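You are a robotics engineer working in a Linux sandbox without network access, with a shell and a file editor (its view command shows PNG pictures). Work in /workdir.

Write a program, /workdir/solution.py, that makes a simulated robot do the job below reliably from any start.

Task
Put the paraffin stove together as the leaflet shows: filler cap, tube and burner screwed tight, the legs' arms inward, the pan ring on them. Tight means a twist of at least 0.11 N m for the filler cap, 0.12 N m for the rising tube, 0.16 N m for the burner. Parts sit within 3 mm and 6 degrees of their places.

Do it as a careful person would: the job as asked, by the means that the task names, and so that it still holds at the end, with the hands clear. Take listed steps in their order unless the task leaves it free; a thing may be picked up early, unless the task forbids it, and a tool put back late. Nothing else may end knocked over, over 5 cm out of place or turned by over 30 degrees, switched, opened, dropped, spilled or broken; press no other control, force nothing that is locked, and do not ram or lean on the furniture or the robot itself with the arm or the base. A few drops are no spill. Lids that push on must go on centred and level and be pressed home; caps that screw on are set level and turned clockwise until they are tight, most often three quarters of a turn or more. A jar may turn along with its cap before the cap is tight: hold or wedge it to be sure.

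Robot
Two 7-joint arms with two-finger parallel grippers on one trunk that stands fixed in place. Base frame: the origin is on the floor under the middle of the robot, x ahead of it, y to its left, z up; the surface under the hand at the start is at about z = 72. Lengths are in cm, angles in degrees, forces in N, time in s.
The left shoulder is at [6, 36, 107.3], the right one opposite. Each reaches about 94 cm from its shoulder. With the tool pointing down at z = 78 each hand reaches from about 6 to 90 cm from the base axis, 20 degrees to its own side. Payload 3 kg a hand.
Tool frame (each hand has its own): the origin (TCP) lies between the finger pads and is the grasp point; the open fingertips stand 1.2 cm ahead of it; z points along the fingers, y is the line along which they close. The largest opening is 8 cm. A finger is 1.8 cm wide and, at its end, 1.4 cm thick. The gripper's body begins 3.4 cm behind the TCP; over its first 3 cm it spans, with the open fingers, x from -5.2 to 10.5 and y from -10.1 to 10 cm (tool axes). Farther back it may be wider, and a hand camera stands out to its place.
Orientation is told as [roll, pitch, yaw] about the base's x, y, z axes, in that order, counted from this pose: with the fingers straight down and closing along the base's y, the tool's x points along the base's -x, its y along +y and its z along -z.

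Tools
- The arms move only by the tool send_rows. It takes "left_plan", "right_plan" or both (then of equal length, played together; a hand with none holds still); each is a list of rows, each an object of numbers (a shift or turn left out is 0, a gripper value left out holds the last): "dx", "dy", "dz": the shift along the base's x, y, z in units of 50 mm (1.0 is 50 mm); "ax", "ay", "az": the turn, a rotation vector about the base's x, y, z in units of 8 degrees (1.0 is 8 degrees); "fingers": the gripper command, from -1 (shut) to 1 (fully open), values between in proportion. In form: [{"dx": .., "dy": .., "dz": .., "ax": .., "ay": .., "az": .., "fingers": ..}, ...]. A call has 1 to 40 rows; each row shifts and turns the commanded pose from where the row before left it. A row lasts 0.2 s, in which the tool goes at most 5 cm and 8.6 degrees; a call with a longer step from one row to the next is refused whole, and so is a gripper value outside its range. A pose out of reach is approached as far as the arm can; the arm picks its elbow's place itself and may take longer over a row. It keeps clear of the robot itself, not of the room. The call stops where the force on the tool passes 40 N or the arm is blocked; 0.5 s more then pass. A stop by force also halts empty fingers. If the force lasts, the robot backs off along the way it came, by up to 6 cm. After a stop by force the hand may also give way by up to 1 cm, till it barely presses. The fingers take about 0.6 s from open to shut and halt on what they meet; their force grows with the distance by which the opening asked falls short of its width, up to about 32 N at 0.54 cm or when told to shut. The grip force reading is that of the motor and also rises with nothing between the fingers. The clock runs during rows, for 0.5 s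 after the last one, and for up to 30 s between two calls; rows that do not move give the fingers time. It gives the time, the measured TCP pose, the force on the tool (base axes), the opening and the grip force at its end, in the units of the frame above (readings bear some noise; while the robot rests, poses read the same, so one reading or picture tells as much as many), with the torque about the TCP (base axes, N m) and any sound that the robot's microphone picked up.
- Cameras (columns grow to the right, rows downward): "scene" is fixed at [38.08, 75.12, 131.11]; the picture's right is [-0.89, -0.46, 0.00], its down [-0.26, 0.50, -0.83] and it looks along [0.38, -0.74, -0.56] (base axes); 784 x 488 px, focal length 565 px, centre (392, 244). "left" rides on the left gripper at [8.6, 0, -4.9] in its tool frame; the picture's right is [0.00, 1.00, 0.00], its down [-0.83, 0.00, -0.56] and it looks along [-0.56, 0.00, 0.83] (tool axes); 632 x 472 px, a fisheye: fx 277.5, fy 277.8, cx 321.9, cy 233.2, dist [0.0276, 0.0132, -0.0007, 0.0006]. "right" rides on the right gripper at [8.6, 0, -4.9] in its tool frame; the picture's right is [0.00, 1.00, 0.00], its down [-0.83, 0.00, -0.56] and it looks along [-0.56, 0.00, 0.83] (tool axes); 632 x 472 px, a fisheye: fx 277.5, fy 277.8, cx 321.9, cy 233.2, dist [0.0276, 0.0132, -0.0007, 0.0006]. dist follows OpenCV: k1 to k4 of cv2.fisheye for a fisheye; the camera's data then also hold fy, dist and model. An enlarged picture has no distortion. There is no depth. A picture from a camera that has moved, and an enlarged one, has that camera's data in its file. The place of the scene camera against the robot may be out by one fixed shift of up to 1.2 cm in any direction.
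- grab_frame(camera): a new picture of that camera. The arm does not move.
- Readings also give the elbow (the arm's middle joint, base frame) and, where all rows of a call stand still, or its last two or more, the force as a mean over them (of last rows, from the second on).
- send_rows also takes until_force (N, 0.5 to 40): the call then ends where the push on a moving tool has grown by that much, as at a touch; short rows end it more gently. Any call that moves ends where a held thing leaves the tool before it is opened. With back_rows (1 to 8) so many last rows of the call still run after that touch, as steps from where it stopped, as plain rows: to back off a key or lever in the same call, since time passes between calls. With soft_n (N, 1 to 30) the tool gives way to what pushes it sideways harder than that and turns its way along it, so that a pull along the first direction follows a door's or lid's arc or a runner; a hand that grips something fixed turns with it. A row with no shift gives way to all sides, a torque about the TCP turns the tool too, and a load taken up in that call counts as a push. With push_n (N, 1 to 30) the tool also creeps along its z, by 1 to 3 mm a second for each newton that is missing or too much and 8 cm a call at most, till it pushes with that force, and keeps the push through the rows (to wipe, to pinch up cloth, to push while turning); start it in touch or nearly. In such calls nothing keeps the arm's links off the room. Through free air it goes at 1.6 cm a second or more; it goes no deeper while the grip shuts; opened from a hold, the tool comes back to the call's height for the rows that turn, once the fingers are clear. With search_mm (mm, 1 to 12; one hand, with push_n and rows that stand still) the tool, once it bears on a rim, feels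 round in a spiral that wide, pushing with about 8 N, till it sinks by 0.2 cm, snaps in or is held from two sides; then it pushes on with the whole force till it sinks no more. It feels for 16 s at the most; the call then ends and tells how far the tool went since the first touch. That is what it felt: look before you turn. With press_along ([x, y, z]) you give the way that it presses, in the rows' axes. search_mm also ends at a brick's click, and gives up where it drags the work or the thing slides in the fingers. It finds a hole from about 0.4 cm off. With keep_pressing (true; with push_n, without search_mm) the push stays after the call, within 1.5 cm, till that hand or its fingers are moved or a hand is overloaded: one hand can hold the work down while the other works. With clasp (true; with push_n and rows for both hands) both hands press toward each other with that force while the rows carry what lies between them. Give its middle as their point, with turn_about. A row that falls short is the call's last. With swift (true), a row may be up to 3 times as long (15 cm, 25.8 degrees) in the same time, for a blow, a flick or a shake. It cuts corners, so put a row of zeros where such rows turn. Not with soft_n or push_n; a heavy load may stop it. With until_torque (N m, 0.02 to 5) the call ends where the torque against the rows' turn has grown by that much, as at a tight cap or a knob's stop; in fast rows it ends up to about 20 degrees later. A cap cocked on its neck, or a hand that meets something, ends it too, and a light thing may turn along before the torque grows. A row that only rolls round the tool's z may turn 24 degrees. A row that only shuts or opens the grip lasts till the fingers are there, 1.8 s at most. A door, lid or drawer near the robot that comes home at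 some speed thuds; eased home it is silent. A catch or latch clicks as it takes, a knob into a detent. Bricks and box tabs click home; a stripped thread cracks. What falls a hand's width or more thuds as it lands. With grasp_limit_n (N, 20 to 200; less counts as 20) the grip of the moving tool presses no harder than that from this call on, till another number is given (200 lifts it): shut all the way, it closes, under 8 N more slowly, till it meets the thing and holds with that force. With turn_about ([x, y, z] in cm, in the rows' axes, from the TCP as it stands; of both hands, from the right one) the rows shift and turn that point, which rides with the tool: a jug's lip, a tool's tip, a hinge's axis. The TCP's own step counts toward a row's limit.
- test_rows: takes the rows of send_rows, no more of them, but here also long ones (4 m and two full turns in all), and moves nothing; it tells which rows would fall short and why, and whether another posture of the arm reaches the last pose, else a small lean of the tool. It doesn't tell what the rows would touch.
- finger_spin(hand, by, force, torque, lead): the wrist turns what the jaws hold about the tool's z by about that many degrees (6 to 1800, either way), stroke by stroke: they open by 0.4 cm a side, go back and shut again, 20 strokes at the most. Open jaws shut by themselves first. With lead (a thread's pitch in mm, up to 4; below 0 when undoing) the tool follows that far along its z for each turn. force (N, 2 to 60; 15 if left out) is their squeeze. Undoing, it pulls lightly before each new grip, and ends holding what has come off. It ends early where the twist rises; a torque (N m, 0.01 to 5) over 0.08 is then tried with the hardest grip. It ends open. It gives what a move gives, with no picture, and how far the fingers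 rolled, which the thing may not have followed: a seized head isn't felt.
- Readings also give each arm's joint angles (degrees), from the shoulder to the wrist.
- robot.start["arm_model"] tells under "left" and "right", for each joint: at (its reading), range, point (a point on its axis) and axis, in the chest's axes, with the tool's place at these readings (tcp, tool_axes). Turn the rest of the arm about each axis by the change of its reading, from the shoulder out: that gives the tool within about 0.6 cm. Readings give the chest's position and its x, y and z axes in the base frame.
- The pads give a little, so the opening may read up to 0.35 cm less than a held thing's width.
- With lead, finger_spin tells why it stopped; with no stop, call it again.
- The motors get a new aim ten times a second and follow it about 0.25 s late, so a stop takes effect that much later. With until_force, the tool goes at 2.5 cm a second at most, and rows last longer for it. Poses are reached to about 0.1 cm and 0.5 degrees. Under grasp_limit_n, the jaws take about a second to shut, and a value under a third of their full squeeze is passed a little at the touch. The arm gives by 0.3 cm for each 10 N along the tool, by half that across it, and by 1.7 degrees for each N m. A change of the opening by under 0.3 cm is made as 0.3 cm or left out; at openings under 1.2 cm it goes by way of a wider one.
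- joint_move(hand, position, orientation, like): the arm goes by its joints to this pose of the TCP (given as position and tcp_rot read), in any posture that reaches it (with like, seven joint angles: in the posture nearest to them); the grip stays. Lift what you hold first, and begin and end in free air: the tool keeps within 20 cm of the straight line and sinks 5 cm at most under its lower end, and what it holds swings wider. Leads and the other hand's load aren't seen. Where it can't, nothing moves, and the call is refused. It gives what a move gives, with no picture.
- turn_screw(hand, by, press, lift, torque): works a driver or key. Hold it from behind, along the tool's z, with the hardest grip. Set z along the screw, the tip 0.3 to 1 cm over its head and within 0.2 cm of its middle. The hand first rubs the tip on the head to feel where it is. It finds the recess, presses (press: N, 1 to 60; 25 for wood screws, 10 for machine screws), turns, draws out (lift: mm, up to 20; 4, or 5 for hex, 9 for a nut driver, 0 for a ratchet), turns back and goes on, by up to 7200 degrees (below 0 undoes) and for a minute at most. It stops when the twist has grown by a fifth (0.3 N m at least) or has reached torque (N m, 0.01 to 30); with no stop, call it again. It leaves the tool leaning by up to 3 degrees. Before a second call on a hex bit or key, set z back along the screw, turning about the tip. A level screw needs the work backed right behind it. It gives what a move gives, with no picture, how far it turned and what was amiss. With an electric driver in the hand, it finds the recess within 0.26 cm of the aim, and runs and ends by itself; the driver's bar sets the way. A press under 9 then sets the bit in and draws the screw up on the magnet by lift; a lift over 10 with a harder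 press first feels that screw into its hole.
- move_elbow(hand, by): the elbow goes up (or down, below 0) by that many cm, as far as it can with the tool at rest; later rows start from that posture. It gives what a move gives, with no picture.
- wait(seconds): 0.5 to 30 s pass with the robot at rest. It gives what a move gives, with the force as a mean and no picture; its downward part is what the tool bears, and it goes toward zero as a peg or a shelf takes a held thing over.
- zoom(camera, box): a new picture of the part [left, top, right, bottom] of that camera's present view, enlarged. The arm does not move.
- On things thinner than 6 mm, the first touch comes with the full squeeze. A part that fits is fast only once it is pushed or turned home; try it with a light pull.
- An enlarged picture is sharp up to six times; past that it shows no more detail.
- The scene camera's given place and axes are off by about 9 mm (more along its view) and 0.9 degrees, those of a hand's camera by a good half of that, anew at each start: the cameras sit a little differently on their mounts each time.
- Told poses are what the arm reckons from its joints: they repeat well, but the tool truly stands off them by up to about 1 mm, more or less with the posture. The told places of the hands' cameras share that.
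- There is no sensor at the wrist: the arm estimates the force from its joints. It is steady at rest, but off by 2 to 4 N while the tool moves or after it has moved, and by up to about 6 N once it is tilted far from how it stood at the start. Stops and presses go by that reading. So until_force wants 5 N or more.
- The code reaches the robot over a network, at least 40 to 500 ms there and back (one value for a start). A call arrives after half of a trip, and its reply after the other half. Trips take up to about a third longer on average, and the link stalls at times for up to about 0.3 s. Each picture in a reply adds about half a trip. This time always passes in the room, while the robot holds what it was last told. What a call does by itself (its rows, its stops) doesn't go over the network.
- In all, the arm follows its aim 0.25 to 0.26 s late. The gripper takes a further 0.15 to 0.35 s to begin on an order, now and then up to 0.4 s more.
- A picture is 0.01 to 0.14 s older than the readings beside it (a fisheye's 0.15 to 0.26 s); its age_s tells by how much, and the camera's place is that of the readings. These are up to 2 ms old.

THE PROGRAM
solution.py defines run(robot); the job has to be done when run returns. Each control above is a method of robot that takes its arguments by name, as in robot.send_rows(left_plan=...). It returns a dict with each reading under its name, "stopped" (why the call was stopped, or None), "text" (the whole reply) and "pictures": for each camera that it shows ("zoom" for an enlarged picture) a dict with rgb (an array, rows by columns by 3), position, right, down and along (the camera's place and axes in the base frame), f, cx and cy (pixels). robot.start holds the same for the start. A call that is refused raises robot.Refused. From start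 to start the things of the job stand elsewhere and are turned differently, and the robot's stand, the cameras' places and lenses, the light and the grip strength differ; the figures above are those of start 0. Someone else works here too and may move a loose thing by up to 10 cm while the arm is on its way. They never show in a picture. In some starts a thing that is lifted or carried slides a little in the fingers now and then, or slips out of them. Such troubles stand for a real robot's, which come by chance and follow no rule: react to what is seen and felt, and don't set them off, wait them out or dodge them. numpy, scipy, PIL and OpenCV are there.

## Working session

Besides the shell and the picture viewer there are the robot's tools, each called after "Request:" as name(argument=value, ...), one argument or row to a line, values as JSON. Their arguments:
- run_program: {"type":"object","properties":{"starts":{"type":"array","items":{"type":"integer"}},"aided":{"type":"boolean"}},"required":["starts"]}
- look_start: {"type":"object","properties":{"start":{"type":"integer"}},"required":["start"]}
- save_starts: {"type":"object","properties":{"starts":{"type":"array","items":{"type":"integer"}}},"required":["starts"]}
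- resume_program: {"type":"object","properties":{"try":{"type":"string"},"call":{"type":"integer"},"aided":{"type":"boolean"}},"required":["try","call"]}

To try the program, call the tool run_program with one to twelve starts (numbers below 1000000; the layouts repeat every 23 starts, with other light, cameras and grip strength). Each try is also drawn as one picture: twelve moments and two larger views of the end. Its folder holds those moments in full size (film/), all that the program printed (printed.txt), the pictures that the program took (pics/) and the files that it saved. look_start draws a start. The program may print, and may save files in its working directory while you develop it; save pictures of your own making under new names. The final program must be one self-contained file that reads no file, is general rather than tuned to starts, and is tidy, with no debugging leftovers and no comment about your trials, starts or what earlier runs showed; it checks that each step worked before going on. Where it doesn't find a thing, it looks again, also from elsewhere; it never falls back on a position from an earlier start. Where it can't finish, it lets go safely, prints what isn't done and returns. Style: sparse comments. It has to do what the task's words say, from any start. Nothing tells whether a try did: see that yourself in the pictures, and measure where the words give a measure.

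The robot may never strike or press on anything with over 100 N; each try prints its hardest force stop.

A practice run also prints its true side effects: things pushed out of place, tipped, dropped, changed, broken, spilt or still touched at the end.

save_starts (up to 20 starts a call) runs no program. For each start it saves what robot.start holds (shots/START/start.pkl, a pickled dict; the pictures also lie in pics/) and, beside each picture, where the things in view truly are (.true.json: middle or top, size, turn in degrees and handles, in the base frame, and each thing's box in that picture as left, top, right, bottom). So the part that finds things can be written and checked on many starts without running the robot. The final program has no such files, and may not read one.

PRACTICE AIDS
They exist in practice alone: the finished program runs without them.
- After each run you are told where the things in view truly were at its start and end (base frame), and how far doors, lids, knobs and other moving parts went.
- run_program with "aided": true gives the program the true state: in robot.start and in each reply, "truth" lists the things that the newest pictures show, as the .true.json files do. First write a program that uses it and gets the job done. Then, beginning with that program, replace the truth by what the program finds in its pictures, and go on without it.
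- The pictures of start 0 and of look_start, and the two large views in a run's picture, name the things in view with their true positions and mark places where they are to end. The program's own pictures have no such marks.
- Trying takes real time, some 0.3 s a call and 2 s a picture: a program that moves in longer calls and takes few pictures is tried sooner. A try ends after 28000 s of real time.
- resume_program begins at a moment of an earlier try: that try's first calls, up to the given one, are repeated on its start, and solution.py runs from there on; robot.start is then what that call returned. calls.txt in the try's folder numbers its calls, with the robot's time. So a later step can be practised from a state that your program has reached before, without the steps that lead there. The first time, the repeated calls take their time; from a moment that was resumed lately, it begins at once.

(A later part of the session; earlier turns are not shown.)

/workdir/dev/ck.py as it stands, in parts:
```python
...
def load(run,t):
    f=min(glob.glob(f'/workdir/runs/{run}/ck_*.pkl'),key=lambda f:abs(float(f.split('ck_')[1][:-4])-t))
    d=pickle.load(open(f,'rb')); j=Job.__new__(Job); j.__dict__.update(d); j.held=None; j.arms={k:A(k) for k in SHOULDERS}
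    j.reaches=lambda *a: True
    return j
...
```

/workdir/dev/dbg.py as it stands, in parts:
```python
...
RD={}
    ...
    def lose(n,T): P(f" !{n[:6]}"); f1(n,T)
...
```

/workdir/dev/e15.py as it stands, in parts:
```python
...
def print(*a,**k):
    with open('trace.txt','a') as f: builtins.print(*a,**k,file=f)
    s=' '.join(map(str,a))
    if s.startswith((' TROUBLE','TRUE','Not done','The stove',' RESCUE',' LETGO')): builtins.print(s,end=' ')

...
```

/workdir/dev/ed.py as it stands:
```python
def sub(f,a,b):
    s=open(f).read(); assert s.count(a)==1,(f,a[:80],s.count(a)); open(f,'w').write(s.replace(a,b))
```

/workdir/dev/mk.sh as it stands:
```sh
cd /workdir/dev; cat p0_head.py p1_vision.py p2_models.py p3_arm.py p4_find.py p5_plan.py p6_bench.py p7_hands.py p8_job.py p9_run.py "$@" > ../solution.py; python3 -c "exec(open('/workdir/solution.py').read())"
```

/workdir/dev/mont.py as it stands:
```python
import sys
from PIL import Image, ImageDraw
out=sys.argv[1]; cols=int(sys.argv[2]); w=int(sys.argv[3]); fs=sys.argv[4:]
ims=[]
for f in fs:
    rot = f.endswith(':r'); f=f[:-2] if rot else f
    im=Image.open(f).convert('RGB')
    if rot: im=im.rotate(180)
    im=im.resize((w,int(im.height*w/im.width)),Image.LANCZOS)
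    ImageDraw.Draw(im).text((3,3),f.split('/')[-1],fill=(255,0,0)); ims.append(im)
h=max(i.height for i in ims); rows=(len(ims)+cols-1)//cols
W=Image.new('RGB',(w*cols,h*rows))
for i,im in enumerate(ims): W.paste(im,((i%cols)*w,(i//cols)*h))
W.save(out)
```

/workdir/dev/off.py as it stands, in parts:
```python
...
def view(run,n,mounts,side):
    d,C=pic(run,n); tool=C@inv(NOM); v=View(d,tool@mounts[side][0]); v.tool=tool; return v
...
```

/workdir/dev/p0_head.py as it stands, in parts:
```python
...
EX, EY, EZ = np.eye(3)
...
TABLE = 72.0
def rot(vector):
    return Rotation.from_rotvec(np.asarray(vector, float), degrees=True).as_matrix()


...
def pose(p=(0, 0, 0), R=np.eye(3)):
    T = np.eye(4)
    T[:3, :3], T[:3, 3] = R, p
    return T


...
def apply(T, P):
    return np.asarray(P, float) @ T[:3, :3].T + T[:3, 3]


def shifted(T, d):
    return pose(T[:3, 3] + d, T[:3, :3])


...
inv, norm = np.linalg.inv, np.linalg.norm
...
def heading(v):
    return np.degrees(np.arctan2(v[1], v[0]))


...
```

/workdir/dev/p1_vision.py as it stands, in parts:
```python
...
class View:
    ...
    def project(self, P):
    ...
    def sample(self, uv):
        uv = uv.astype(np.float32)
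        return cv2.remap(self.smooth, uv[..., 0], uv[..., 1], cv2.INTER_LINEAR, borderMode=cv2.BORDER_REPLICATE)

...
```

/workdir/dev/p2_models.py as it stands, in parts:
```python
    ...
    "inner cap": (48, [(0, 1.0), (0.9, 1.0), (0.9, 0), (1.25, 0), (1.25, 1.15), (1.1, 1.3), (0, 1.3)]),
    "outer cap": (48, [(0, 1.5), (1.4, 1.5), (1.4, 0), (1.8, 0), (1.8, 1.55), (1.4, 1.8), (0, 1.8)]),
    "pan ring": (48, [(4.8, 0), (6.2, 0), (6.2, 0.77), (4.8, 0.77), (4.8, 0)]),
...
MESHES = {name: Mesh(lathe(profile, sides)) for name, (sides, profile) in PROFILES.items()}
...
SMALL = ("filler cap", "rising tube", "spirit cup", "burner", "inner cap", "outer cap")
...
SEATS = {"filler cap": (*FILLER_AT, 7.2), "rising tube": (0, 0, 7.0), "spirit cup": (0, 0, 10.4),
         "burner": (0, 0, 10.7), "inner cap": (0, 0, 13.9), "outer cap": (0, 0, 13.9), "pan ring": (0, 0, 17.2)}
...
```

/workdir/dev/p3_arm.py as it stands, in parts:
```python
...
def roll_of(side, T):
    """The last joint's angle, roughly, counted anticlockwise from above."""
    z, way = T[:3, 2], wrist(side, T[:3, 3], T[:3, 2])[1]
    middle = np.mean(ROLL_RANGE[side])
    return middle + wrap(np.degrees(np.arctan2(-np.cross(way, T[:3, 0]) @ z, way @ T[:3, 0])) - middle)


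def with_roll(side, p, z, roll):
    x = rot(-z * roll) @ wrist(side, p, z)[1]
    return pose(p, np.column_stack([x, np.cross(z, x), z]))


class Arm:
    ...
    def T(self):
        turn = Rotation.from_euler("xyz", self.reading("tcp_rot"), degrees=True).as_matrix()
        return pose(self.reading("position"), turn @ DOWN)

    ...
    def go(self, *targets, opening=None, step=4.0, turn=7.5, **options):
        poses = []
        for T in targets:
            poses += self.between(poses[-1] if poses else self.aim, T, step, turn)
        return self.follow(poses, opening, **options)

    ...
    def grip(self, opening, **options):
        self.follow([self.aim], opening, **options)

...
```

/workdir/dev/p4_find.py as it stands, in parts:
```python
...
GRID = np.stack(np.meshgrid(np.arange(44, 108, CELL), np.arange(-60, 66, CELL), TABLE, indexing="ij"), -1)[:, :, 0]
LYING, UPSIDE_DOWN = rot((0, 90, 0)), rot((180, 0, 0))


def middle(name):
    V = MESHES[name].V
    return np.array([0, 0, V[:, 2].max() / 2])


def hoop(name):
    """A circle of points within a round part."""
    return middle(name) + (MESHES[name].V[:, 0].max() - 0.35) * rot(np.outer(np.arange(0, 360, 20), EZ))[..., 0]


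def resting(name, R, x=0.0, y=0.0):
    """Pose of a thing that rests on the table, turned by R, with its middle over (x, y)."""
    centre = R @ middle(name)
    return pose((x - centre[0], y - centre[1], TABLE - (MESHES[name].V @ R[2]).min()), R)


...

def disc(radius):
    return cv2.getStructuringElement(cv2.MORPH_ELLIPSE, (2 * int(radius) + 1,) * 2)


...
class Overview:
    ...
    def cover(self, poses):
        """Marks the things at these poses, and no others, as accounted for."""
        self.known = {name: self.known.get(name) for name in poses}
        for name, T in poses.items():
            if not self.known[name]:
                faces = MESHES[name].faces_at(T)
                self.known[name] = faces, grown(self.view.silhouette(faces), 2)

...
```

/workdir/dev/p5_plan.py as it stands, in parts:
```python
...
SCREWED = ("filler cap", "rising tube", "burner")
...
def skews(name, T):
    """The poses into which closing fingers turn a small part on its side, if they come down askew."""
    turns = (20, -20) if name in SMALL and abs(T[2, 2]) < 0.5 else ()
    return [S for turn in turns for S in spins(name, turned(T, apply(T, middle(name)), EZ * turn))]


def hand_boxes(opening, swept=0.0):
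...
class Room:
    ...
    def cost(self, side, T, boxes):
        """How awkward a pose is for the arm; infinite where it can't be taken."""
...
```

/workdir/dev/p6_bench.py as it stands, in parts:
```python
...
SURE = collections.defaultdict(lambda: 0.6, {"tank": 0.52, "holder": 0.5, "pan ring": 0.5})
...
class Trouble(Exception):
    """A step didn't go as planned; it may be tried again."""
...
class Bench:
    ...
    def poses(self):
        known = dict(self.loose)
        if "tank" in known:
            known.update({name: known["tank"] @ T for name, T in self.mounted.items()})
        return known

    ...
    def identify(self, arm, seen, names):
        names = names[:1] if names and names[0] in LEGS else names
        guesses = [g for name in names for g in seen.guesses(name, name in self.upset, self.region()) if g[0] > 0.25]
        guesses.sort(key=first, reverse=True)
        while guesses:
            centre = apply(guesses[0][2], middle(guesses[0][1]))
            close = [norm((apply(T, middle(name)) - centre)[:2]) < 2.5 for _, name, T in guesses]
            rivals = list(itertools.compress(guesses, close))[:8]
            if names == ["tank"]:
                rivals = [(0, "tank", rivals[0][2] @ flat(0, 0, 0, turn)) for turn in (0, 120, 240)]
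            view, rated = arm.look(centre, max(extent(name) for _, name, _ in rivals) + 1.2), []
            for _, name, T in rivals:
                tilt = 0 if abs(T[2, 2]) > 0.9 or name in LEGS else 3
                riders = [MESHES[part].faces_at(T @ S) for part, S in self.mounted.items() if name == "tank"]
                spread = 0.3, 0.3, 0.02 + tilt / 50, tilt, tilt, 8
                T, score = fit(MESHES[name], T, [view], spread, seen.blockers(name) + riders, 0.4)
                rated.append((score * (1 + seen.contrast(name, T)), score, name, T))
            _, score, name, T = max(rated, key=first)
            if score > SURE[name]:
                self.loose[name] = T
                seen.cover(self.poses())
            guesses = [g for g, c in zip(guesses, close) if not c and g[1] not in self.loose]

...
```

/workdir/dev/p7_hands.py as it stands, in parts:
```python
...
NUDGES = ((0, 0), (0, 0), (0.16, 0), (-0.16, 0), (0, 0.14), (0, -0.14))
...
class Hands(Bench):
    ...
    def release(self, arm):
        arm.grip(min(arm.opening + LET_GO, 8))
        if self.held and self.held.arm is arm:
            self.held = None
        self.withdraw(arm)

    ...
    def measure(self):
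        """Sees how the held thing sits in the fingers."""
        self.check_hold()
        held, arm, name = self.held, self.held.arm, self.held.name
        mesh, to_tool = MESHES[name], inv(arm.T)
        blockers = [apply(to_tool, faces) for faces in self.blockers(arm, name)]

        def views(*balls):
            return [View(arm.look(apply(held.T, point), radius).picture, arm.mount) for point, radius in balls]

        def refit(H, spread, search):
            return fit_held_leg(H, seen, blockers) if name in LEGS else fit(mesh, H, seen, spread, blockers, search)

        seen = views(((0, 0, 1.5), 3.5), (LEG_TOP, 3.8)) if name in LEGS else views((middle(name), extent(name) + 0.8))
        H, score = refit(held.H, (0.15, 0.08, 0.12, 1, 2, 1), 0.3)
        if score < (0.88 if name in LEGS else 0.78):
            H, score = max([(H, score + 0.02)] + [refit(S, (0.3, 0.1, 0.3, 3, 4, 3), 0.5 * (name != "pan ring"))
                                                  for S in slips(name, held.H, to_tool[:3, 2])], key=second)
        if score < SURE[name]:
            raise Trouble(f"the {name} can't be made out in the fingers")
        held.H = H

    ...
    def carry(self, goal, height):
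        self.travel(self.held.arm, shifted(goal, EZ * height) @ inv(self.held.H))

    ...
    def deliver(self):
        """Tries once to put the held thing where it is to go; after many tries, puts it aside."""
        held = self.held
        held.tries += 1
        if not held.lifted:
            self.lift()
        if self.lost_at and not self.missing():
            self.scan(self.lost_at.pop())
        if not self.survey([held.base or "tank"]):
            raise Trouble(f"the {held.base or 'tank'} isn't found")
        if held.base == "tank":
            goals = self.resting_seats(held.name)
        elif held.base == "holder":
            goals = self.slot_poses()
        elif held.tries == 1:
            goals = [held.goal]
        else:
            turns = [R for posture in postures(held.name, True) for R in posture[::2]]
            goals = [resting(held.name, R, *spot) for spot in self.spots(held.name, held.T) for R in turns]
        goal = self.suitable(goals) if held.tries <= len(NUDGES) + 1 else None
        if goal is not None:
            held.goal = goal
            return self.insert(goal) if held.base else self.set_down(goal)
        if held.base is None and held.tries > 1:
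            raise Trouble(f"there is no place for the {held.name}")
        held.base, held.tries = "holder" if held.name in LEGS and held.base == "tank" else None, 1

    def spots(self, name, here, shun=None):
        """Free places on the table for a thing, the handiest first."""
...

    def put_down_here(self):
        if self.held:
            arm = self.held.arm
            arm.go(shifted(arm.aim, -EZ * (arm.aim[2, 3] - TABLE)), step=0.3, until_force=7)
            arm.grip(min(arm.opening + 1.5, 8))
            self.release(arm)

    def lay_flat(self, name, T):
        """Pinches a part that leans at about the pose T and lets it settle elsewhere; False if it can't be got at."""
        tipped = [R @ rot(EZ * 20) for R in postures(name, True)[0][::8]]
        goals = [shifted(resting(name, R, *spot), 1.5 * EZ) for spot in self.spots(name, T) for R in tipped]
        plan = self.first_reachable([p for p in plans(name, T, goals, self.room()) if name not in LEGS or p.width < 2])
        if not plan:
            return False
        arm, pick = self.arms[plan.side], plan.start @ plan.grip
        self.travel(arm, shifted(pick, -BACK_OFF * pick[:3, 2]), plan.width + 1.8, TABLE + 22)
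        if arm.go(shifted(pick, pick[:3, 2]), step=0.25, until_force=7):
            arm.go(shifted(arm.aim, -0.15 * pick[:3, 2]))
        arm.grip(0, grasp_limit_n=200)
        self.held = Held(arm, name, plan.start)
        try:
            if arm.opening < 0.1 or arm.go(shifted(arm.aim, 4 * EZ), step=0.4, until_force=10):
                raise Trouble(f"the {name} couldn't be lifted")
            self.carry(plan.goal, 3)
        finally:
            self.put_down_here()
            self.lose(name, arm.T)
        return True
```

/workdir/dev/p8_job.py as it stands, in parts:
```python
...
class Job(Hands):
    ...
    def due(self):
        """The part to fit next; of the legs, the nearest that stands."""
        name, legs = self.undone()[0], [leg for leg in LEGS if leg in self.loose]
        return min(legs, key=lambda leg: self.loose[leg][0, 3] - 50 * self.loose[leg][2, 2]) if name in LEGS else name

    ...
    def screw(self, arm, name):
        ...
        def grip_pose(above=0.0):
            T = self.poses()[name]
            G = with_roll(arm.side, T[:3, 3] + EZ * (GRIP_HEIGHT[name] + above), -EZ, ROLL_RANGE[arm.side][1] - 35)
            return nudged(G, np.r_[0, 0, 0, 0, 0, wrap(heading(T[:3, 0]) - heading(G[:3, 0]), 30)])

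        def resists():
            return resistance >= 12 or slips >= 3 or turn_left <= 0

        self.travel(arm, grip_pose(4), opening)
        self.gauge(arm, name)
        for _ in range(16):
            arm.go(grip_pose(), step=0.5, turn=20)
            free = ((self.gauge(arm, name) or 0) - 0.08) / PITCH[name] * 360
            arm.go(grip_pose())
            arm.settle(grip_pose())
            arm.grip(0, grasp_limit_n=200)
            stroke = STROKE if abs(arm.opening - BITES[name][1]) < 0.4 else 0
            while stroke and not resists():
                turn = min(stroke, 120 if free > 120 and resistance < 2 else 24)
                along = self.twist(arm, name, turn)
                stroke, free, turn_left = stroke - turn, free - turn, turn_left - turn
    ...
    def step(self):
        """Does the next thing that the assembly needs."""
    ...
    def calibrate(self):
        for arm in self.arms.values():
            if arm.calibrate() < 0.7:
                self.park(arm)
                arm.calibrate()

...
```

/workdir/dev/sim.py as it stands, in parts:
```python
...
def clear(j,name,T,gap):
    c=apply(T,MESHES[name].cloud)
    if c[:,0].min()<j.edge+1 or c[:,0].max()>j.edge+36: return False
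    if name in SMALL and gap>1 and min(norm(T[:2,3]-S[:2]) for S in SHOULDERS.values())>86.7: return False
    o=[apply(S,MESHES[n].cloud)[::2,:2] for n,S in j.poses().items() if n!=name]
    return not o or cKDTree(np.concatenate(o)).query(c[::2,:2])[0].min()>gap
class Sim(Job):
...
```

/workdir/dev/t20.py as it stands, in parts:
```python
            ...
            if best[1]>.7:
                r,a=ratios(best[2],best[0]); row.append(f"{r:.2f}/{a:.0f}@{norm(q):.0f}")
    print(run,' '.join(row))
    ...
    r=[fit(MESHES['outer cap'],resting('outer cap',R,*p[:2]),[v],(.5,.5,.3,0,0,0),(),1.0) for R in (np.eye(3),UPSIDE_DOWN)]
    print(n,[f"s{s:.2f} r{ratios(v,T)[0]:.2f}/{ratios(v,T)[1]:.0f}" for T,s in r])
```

View /tmp/m.png

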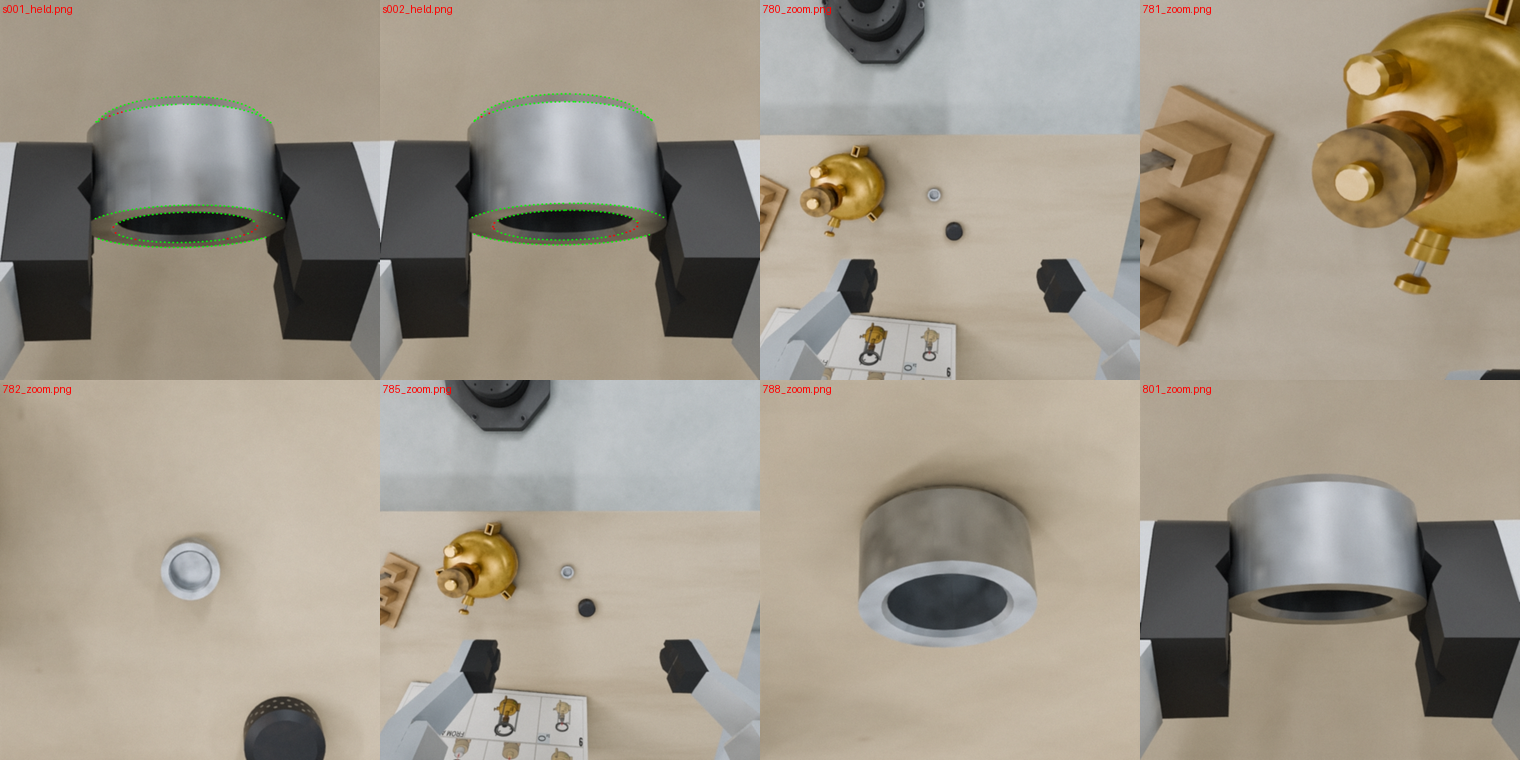

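```bash
cd /workdir/dev; python3 - <<'EOF'
exec(open('ed.py').read())
sub('p2_models.py','"outer cap": (48, [(0, 1.5), (1.4, 1.5), (1.4, 0), (1.8, 0),','"outer cap": (48, [(0, 1.0), (1.44, 0), (1.8, 0),')
sub('p4_find.py','''def hoop(name):
    """A circle of points within a round part."""
    return middle(name) + (MESHES[name].V[:, 0].max() - 0.35) * rot(np.outer(np.arange(0, 360, 20), EZ))[..., 0]
''','''def hoop(name):
    """A circle of points within a round part."""
    return middle(name) + (MESHES[name].V[:, 0].max() - 0.35) * CIRCLE
''')
sub('p4_find.py','''LYING, UPSIDE_DOWN = rot((0, 90, 0)), rot((180, 0, 0))
''','''LYING, UPSIDE_DOWN = rot((0, 90, 0)), rot((180, 0, 0))
CIRCLE = rot(np.outer(np.arange(0, 360, 20), EZ))[..., 0]
''')
sub('p4_find.py','''def disc(radius):''','''def way_up(name, T, view):
    """The black cap has the same edges either way up: only the darkness of its hollow tells which it is."""
    if name != "outer cap" or abs(T[2, 2]) < 0.9:
        return T
    top = apply(T, middle(name)) + middle(name)
    within, rim = view.sample(view.project(top + np.multiply.outer((1.05, 1.6), CIRCLE))).mean(-1)
    return resting(name, UPSIDE_DOWN if np.percentile(within, 20) < 0.5 * np.median(rim) else np.eye(3), *top[:2])


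def disc(radius):''')
sub('p6_bench.py','''            if score > SURE[name]:
                self.loose[name] = T
                seen.cover(self.poses())
            guesses''','''            if score > SURE[name]:
                self.loose[name] = way_up(name, T, view)
                seen.cover(self.poses())
            guesses''')
EOF
sed -i 's/r,a=ratios(best\[2\],best\[0\]); row.append(f"{r:.2f}\/{a:.0f}@{norm(q):.0f}")/row.append(str(int(way_up("outer cap",best[0],best[2])[2,2])))/; s/r{ratios(v,T)\[0\]:.2f}\/{ratios(v,T)\[1\]:.0f}/{way_up("outer cap",T,v)[2,2]:.0f}/; s/print(run,. ..join(row))/print(*row,end=" ")/' t20.py; timeout 500 python3 t20.py
python3 - <<'EOF'
import json,glob,numpy as np
fs=sorted(glob.glob('/workdir/runs/055_start16/pics/*.json'),key=lambda f:int(f.split('/')[-1].split('_')[0]))
o=[]
for f in fs:
    d=json.load(open(f)); n=f.split('/')[-1][:-5]
    if 84<d['position'][2]<97 and 60<int(n.split('_')[0])<660: o.append(f"{n.split('_')[0]}{n.split('_')[1][0]}:{d['position'][2]:.1f}")
print(' '.join(o))
EOF
```

```text
1 1 1 1 1 1 1 1 1 1 1 1 1 1 1 1 1 1 1 1 1 1 1 1 1 1 1 1 1 1 1 1 1 1 1 1 1 1 1 1 1 1 1 1 1 1 1 1 1 1 1 1 1 1 1 1 1 1 1 1 1 1 727 ['s0.89 1', 's0.63 1']
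743 ['s0.93 -1', 's0.86 -1']
749 ['s0.93 -1', 's0.83 -1']
763 ['s0.94 -1', 's0.87 -1']
770 ['s0.96 -1', 's0.84 -1']
867 ['s0.99 -1', 's0.86 -1']
877 ['s0.88 -1', 's0.74 -1']
080z:86.5 081z:86.5 090z:89.2 097z:89.9 098z:89.9 101z:86.0 102z:86.0 110r:85.9 112r:85.8 117z:85.7 118z:85.7 126r:85.8 128r:85.7 133z:85.5 134z:85.5 142r:85.7 144r:85.6 149z:85.5 150z:85.5 158r:85.6 160r:85.6 162r:85.5 165r:85.5 167r:85.5 169r:85.5 174z:85.4 175z:85.4 182r:85.6 184r:85.7 187r:85.6 189r:85.5 191r:85.5 193r:85.3 195r:85.3 198r:85.3 200r:85.3 202r:85.3 206z:85.3 207z:85.3 215r:85.4 217r:85.4 219r:85.3 229z:89.8 230z:89.8 232z:85.7 233z:85.7 240l:85.3 242l:85.4 245l:85.4 247l:85.4 251z:85.2 252z:85.2 259l:85.3 263z:85.3 264z:85.3 275z:86.7 297z:86.8 321z:91.0 322z:91.0 324z:86.9 325z:86.9 333l:86.9 335l:86.9 339z:86.7 340z:86.7 348l:86.8 350l:86.8 354z:86.6 355z:86.6 362l:86.8 365l:86.8 369z:86.8 370z:86.7 377l:86.7 379l:86.7 384z:86.5 385z:86.5 392l:86.5 394l:86.5 396l:86.5 398l:86.5 400l:86.5 402l:86.4 407z:86.5 408z:86.5 415l:86.5 417l:86.5 419l:86.5 421l:86.5 423l:86.5 425l:86.5 427l:86.5 429l:86.5 432l:86.5 434l:86.5 438z:86.5 439z:86.6 445l:86.4 447l:86.2 449l:86.1 451l:85.9 453l:85.8 456z:85.8 457z:85.8 475z:91.6 476z:91.6 485z:93.5 514z:89.0 515z:89.0 522z:91.4 526z:95.1 527z:95.1 529z:91.1 530z:91.1 537l:91.1 539l:91.2 543z:90.6 544z:90.6 549l:91.0 551l:91.0 556z:90.7 557z:90.7 564l:91.0 566l:91.0 570z:90.6 571z:90.6 578l:90.8 580l:90.8 585z:90.4 586z:90.4 593l:90.8 595l:90.8 599z:90.5 600z:90.5 607l:90.7 609l:90.7 611l:90.7 614l:90.7 616l:90.7 618l:90.7 620l:90.7 622l:90.7 624l:90.7 626l:90.7 630z:90.5 631z:90.5 638l:90.5 640l:90.3 642l:90.2 645z:90.2 646z:90.2
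```

```bash
cd /workdir/dev; python3 - <<'EOF'
exec(open('ed.py').read())
sub('p8_job.py','''            arm.go(grip_pose(), step=0.5, turn=20)
''','''            centred = with_roll(arm.side, grip_pose()[:3, 3], -EZ, roll_of(arm.side, arm.aim))
            arm.go(centred, grip_pose(), step=0.5, turn=20)
''')
EOF
cat > e16.py <<'EOF'
# practice only: starts from a try that has no checkpoints
FAKE=dict(mounted=SMALL[:5],upset=['outer cap'])
def restore(b,start):
    for a in b.arms.values():
        a.grip(8); a.go(shifted(a.aim,EZ*max(0,100-a.aim[2,3]))); a.calibrate()
    b.mounted={n:pose(SEATS[n]) for n in FAKE['mounted']}; b.tight=set(SCREWED)&set(b.mounted); b.upset=set(FAKE['upset'])
    und=b.undone; b.undone=lambda: [n for n in und() if n in SMALL]; RD['patience']=20
EOF
sh mk.sh dbg.py e11.py e16.py; python3 - <<'EOF'
import glob
pics=sorted(int(f.split('/')[-1].split('_')[0]) for f in glob.glob('/workdir/runs/055_start17/pics/*.png')); pics=[p for p in pics if p]
calls=[l.split() for l in open('/workdir/runs/055_start17/calls.txt')]; pc=[c for c in calls if c[3] in('zoom','grab_frame')]
m=dict(zip(pics,pc)); print(len(pics),len(pc),m[727],m[741])
for c in calls[int(m[727][0]):int(m[741][0])]: print(*c)
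EOF
```

```text
260 260 ['671', '933.5', 's', 'zoom'] ['684', '948.9', 's', 'zoom']
672 935.2 s send_rows
673 937.2 s send_rows
674 938.0 s send_rows
675 938.8 s send_rows
676 939.6 s send_rows
677 941.3 s send_rows
678 942.6 s send_rows
679 942.8 s test_rows
680 944.8 s send_rows
681 945.6 s send_rows
682 947.4 s send_rows
683 948.8 s send_rows
684 948.9 s zoom
```

Request:
resume_program(
  try="055_start17",
  call=684,
  aided=true,
)

```text
start 17: the program ran to its end; ended at 1165 s after 153 calls; force stops 0; side effects: none; picture: runs/056_start17/film.png
truly, at the start (base frame, cm): stove tank middle [70.3, -2.1, 76.0], turned 2.0 degrees; stove leg middle [78.7, -14.8, 80.8], turned -94.0 degrees; stove leg middle [84.2, -15.3, 80.8], turned -94.0 degrees; stove leg middle [89.6, -15.7, 80.8], turned -94.0 degrees; pan ring middle [69.0, -34.4, 72.4], turned -113.0 degrees; spirit cup middle [87.0, 41.5, 72.6], turned 72.0 degrees; inner burner cap middle [76.4, 21.6, 72.6], turned 120.0 degrees; outer burner cap middle [81.7, 14.9, 72.9], turned -125.0 degrees; filler cap middle [82.0, 22.8, 72.7], turned -171.0 degrees; rising tube middle [72.5, 14.4, 73.1], turned 135.0 degrees; burner middle [63.2, 15.1, 74.0], turned 41.0 degrees; leg holder middle [84.3, -16.8, 73.8], turned -95.0 degrees
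truly, at the end (base frame, cm): stove tank middle [69.9, 0.0, 76.0], turned -61.0 degrees; stove leg middle [78.7, -14.8, 80.8], turned -94.0 degrees; stove leg middle [84.2, -15.3, 80.8], turned -94.0 degrees; stove leg middle [89.6, -15.7, 80.8], turned -94.0 degrees; pan ring middle [69.0, -34.4, 72.4], turned -113.0 degrees; spirit cup middle [68.8, 0.1, 83.0], turned 13.0 degrees; inner burner cap middle [68.9, 0.1, 86.6], turned 105.0 degrees; outer burner cap middle [58.4, 17.4, 73.8], turned -44.0 degrees; filler cap middle [65.1, -1.9, 79.9], turned 91.0 degrees; rising tube middle [68.9, 0.2, 81.4], turned 75.0 degrees; burner middle [68.9, 0.2, 84.7], turned 16.0 degrees

[1012] outer  l c5 42/42>77,19,74 L83 STOP[1015] the held thing left the to left[-0.9  0.1  0. ] TROUBLE[1015] held thing left tool; commanded pose; !outer  TROUBLE[1015] outer cap slipped out of fingers;
[1045] outer  l c5 21/64>77,20,76 L88 H92 gap-0.17 -outer 
[1089] outer  l c9 38/52>69,0,86 L89 S73 TROUBLE[1096] outer cap can't be made out in finge; S70 TROUBLE[1099] outer cap can't be made out in finge; S73 TROUBLE[1102] outer cap can't be made out in finge; S74 TROUBLE[1105] outer cap can't be made out in finge; S73 TROUBLE[1108] outer cap can't be made out in finge; S71 TROUBLE[1111] outer cap can't be made out in finge; S71 TROUBLE[1114] outer cap can't be made out in finge; TROUBLE[1127] outer cap can't be made out in finge; TROUBLE[1130] outer cap can't be made out in finge; TROUBLE[1132] outer cap can't be made out in finge; TROUBLE[1135] outer cap can't be made out in finge; TROUBLE[1138] outer cap can't be made out in finge; TROUBLE[1140] outer cap can't be made out in finge; TROUBLE[1140] there is no place for outer cap; TROUBLE[1144] outer cap can't be made out in finge;Not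 done: outer cap
TRUE
```

```bash
cd /workdir/runs/056_start17; ls *.png | tr '\n' ' '; ls pics/*zoom.png | sed 's/pics\///' | tail -32 | tr '\n' ' '; python3 ../../dev/mont.py /tmp/m.png 4 390 s001_held.png $(ls pics/*zoom.png | tail -30 | head -5) trouble3.png trouble11.png
```

```text
film.png s001_held.png s002_sight.png s003_sight.png s004_sight.png s005_sight.png s006_sight.png s007_sight.png s008_sight.png trouble1.png trouble10.png trouble11.png trouble12.png trouble13.png trouble14.png trouble15.png trouble16.png trouble17.png trouble2.png trouble3.png trouble4.png trouble5.png trouble6.png trouble7.png trouble8.png trouble9.png zfinal.png 794_zoom.png 797_zoom.png 800_zoom.png 813_zoom.png 818_zoom.png 821_zoom.png 822_zoom.png 823_zoom.png 826_zoom.png 829_zoom.png 840_zoom.png 841_zoom.png 844_zoom.png 845_zoom.png 848_zoom.png 849_zoom.png 852_zoom.png 853_zoom.png 856_zoom.png 857_zoom.png 861_zoom.png 862_zoom.png 865_zoom.png 866_zoom.png 870_zoom.png 873_zoom.png 876_zoom.png 879_zoom.png 882_zoom.png 885_zoom.png 888_zoom.png 897_zoom.png 
```

View /tmp/m.png

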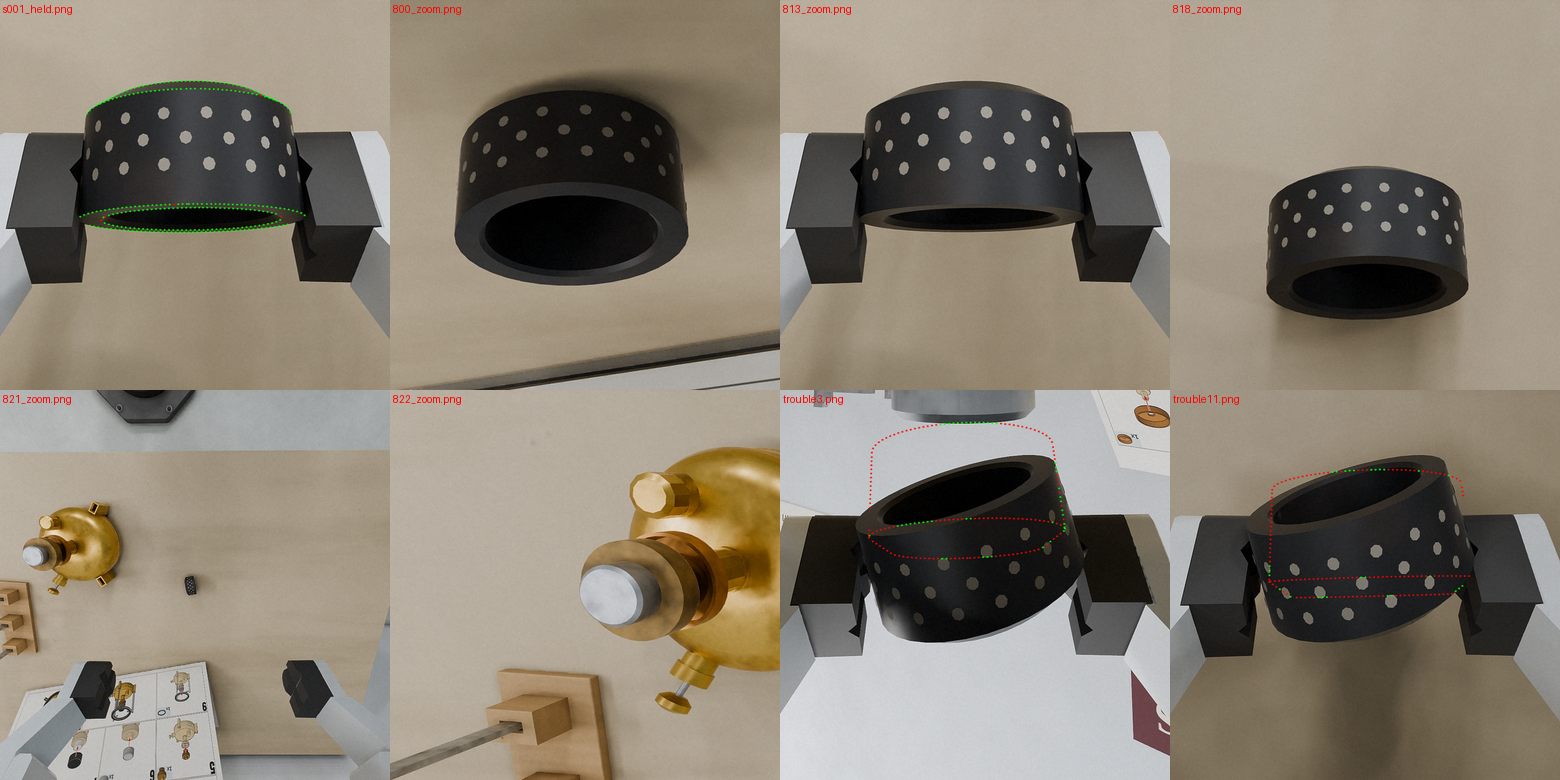

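```bash
cd /workdir/dev; python3 - <<'EOF'
exec(open('ed.py').read())
sub('p5_plan.py','''    """The poses into which closing fingers turn a small part on its side, if they come down askew."""
    turns = (20, -20) if name in SMALL and abs(T[2, 2]) < 0.5 else ()''','''    """The poses into which closing fingers turn the lying tube, if they come down askew."""
    turns = (20, -20) if name == "rising tube" and abs(T[2, 2]) < 0.5 else ()''')
sub('p7_hands.py','''        if score < SURE[name]:
            raise Trouble(f"the {name} can't be made out in the fingers")''','''        if score < SURE[name]:
            held.tries += len(NUDGES) // 2
            raise Trouble(f"the {name} can't be made out in the fingers")''')
sub('p7_hands.py','''        if held.base is None and held.tries > 1:
            raise Trouble(f"there is no place for the {held.name}")
''','''        if held.base is None and held.tries > 1:
            return self.abandon()
''')
sub('p7_hands.py','''    def put_down_here(self):
        if self.held:
            arm = self.held.arm
            arm.go(shifted(arm.aim, -EZ * (arm.aim[2, 3] - TABLE)), step=0.3, until_force=7)
            arm.grip(min(arm.opening + 1.5, 8))
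            self.release(arm)
''','''    def put_down_here(self):
        if self.held:
            held, arm = self.held, self.held.arm
            arm.go(shifted(arm.aim, -EZ * (arm.aim[2, 3] - TABLE)), step=0.3, until_force=7)
            arm.grip(min(arm.opening + 1.5, 8))
            self.release(arm)
            self.lose(held.name, held.T)

    def abandon(self):
        """Lowers the held thing, however it hangs, onto a free place."""
        held, room, boxes = self.held, self.room(), hand_boxes(self.held.width + 1.5)
        goals = [resting(held.name, rot(EZ * turn) @ held.T[:3, :3], *spot)
                 for spot in self.spots(held.name, held.T) for turn in range(0, 360, 30)]
        for height in (2, 4, 7, 10):
            costs = [room.cost(held.arm.side, shifted(goal, EZ * height) @ inv(held.H), boxes) for goal in goals]
            if min(costs, default=np.inf) < np.inf:
                self.carry(goals[np.argmin(costs)], height)
                break
        self.put_down_here()
''')
sub('p7_hands.py','''        finally:
            self.put_down_here()
            self.lose(name, arm.T)
        return True''','''        finally:
            self.put_down_here()
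        return True''')
EOF
sh mk.sh;  (OMP_NUM_THREADS=1 timeout 570 python3 sim.py 0.2 "range(200,225)" > /tmp/simA.txt 2>&1 &) ; cat > t23.py <<'EOF'
src=open('sim.py').read().split("if __name__")[0]; exec(src)
# small parts lying on their side anywhere near the stove
bad=0;n=0
for seed in eval(sys.argv[1]):
    j=Sim(seed,0); r=j.rng; victim=['filler cap','burner','inner cap','outer cap'][seed%4]
    try:
        while j.due()!=victim or j.held or j.work_place is None: j.step()
    except Trouble: continue
    import copy as cp
    for rep in range(3):
        k=Sim(seed,0); k.__dict__.update({a:cp.copy(v) for a,v in j.__dict__.items() if a not in('arms','rng')})
        while True:
            T=resting(victim,rot(EZ*r.uniform(0,360))@LYING,r.uniform(j.edge+3,j.edge+34),r.uniform(0,45))
            if clear(k,victim,T,0.5): break
        k.loose[victim]=T; k.log=[]; setbacks=steps=0
        while victim not in k.mounted and setbacks<5 and steps<20:
            try: k.step()
            except Trouble as t: setbacks+=1; k.log.append('!')
            steps+=1
        n+=1; bad+=victim not in k.mounted
        if victim not in k.mounted or len(k.log)>4: print(seed,victim,'ok' if victim in k.mounted else 'FAIL',' '.join(k.log),T[:2,3].round(),'h%.0f'%heading(T[:3,2]),flush=True)
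print(bad,'of',n)
EOF
OMP_NUM_THREADS=1 timeout 570 python3 t23.py "range(0,28)"; cat /tmp/simA.txt
```

```text
0 filler cap FAIL ! [88. 10.] h141
4 filler cap FAIL ! [89. 11.] h-44
7 outer cap FAIL ! [83.  0.] h116
20 filler cap ok ! burn>tab T fill>tab[6] fill [83.  4.] h80
20 filler cap FAIL ! [88. 13.] h34
4 of 75
212 FAIL burn>tab T fill risi DROP risi spir DROP spir DROP spir burn !cap T inne oute firs seco thir DROP !leg 23s/6
```

```bash
cd /workdir/dev; cat /tmp/simA.txt; sh mk.sh dbg.py e11.py e16.py
```

```text
212 FAIL burn>tab T fill risi DROP risi spir DROP spir DROP spir burn !cap T inne oute firs seco thir DROP !leg 23s/6
```

Request:
resume_program(
  try="055_start17",
  call=684,
  aided=true,
)

```text
start 17: the program ran to its end; ended at 1288 s after 215 calls; force stops 0; side effects: none; picture: runs/057_start17/film.png
truly, at the start (base frame, cm): stove tank middle [70.3, -2.1, 76.0], turned 2.0 degrees; stove leg middle [78.7, -14.8, 80.8], turned -94.0 degrees; stove leg middle [84.2, -15.3, 80.8], turned -94.0 degrees; stove leg middle [89.6, -15.7, 80.8], turned -94.0 degrees; pan ring middle [69.0, -34.4, 72.4], turned -113.0 degrees; spirit cup middle [87.0, 41.5, 72.6], turned 72.0 degrees; inner burner cap middle [76.4, 21.6, 72.6], turned 120.0 degrees; outer burner cap middle [81.7, 14.9, 72.9], turned -125.0 degrees; filler cap middle [82.0, 22.8, 72.7], turned -171.0 degrees; rising tube middle [72.5, 14.4, 73.1], turned 135.0 degrees; burner middle [63.2, 15.1, 74.0], turned 41.0 degrees; leg holder middle [84.3, -16.8, 73.8], turned -95.0 degrees
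truly, at the end (base frame, cm): stove tank middle [69.9, 0.0, 76.0], turned -61.0 degrees; stove leg middle [78.7, -14.8, 80.8], turned -94.0 degrees; stove leg middle [84.2, -15.3, 80.8], turned -94.0 degrees; stove leg middle [89.6, -15.7, 80.8], turned -94.0 degrees; pan ring middle [69.0, -34.4, 72.4], turned -113.0 degrees; spirit cup middle [68.8, 0.1, 83.0], turned 13.0 degrees; inner burner cap middle [68.9, 0.1, 86.6], turned 104.0 degrees; outer burner cap middle [68.8, 0.1, 86.8], turned 57.0 degrees; filler cap middle [65.1, -1.9, 79.9], turned 91.0 degrees; rising tube middle [68.9, 0.2, 81.4], turned 75.0 degrees; burner middle [68.9, 0.2, 84.7], turned 16.0 degrees

[1010] outer  l c5 42/42>77,19,74 L84 H75
[1048] outer  l c5 21/64>77,20,76 L86 H92 gap-0.10 -outer 
[1089] outer  l c5 39/52>69,0,86 L72 S71 TROUBLE[1096] outer cap can't be made out in finge; S71 H62e(2,0,-7) d0.9/11 TROUBLE[1099] outer cap has turned in fingers; S78 H63e(-1,0,-7) STOP[1115] the force on the tool chan left[ 0.   0.  -0.7] gap0.58 TROUBLE[1116] outer cap didn't go home; S77 H60e(-3,2,-7) d0.3/0 gap0.63 TROUBLE[1130] outer cap didn't go home; !outer 
[1173] outer  l c4 21/64>63,18,76 L84 H95 gap-0.24 -outer 
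[1220] outer  l c1 0/0>63,18,74 L79 H80
[1256] outer  l c5 38/52>69,0,86 L92 S73 H91 C98The stove is assembled.
TRUE
```

```bash
cd /workdir/runs/057_start17; ls *.png | tr '\n' ' '; ls pics/*zoom.png | sed 's/pics\///' | tr '\n' ' '; python3 - <<'EOF'
import pickle,glob,numpy as np
np.set_printoptions(precision=2,suppress=True)
for f in sorted(glob.glob('ck_*.pkl'),key=lambda f:float(f[3:-4])):
    d=pickle.load(open(f,'rb'))
    if 1055<float(f[3:-4])<1100: print(f, d['loose'].get('outer cap'), d['held'] and (d['held']['H'],d['held']['width']))
EOF
```

```text
film.png s001_held.png s002_held.png s003_sight.png s004_sight.png s005_held.png s006_sight.png s007_held.png s008_sight.png s009_held.png s010_held.png s011_held.png s012_sight.png s013_held.png s014_put.png trouble1.png trouble2.png trouble3.png trouble4.png zfinal.png 743_zoom.png 749_zoom.png 750_zoom.png 754_zoom.png 755_zoom.png 758_zoom.png 759_zoom.png 761_zoom.png 762_zoom.png 763_zoom.png 764_zoom.png 765_zoom.png 766_zoom.png 770_zoom.png 771_zoom.png 772_zoom.png 777_zoom.png 781_zoom.png 792_zoom.png 797_zoom.png 801_zoom.png 804_zoom.png 813_zoom.png 819_zoom.png 822_zoom.png 823_zoom.png 824_zoom.png 827_zoom.png 830_zoom.png 841_zoom.png 842_zoom.png 845_zoom.png 846_zoom.png 850_zoom.png 851_zoom.png 863_zoom.png 864_zoom.png 880_zoom.png 881_zoom.png 882_zoom.png 885_zoom.png 888_zoom.png 899_zoom.png 904_zoom.png 907_zoom.png 908_zoom.png 909_zoom.png 912_zoom.png 915_zoom.png 926_zoom.png 932_zoom.png 936_zoom.png 939_zoom.png 950_zoom.png 951_zoom.png 957_zoom.png 962_zoom.png ck_1059.7.pkl None None
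ck_1066.9.pkl [[ 0.01 -1.   -0.01 76.07]
 [-0.02 -0.01  1.   18.41]
 [-1.   -0.01 -0.02 73.78]
 [ 0.    0.    0.    1.  ]] None
ck_1088.6.pkl None (array([[-0.62, -0.  , -0.79,  1.28],
       [-0.  ,  1.  ,  0.  , -0.  ],
       [ 0.79,  0.  , -0.62,  1.02],
       [ 0.  ,  0.  ,  0.  ,  1.  ]]), 3.51)
ck_1096.3.pkl None (array([[-0.62, -0.  , -0.79,  1.28],
       [-0.  ,  1.  ,  0.  , -0.  ],
       [ 0.79,  0.  , -0.62,  1.02],
       [ 0.  ,  0.  ,  0.  ,  1.  ]]), 3.51)
ck_1099.1.pkl None (array([[-0.75, -0.01, -0.66,  1.76],
       [ 0.01,  1.  , -0.03,  0.06],
       [ 0.66, -0.03, -0.75,  1.76],
       [ 0.  ,  0.  ,  0.  ,  1.  ]]), 3.51)
```

```bash
cd /workdir/dev; cat mk.sh; wc -l p*.py; ls /workdir | head -30; ls /workdir/tries 2>/dev/null | tail -5
```

```text
cd /workdir/dev; cat p0_head.py p1_vision.py p2_models.py p3_arm.py p4_find.py p5_plan.py p6_bench.py p7_hands.py p8_job.py p9_run.py "$@" > ../solution.py; python3 -c "exec(open('/workdir/solution.py').read())"
   83 p0_head.py
  252 p1_vision.py
   71 p2_models.py
  165 p3_arm.py
  211 p4_find.py
  159 p5_plan.py
  310 p6_bench.py
  387 p7_hands.py
  283 p8_job.py
   25 p9_run.py
 1946 total
dev
pics
runs
shots
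solution.py
start0
```

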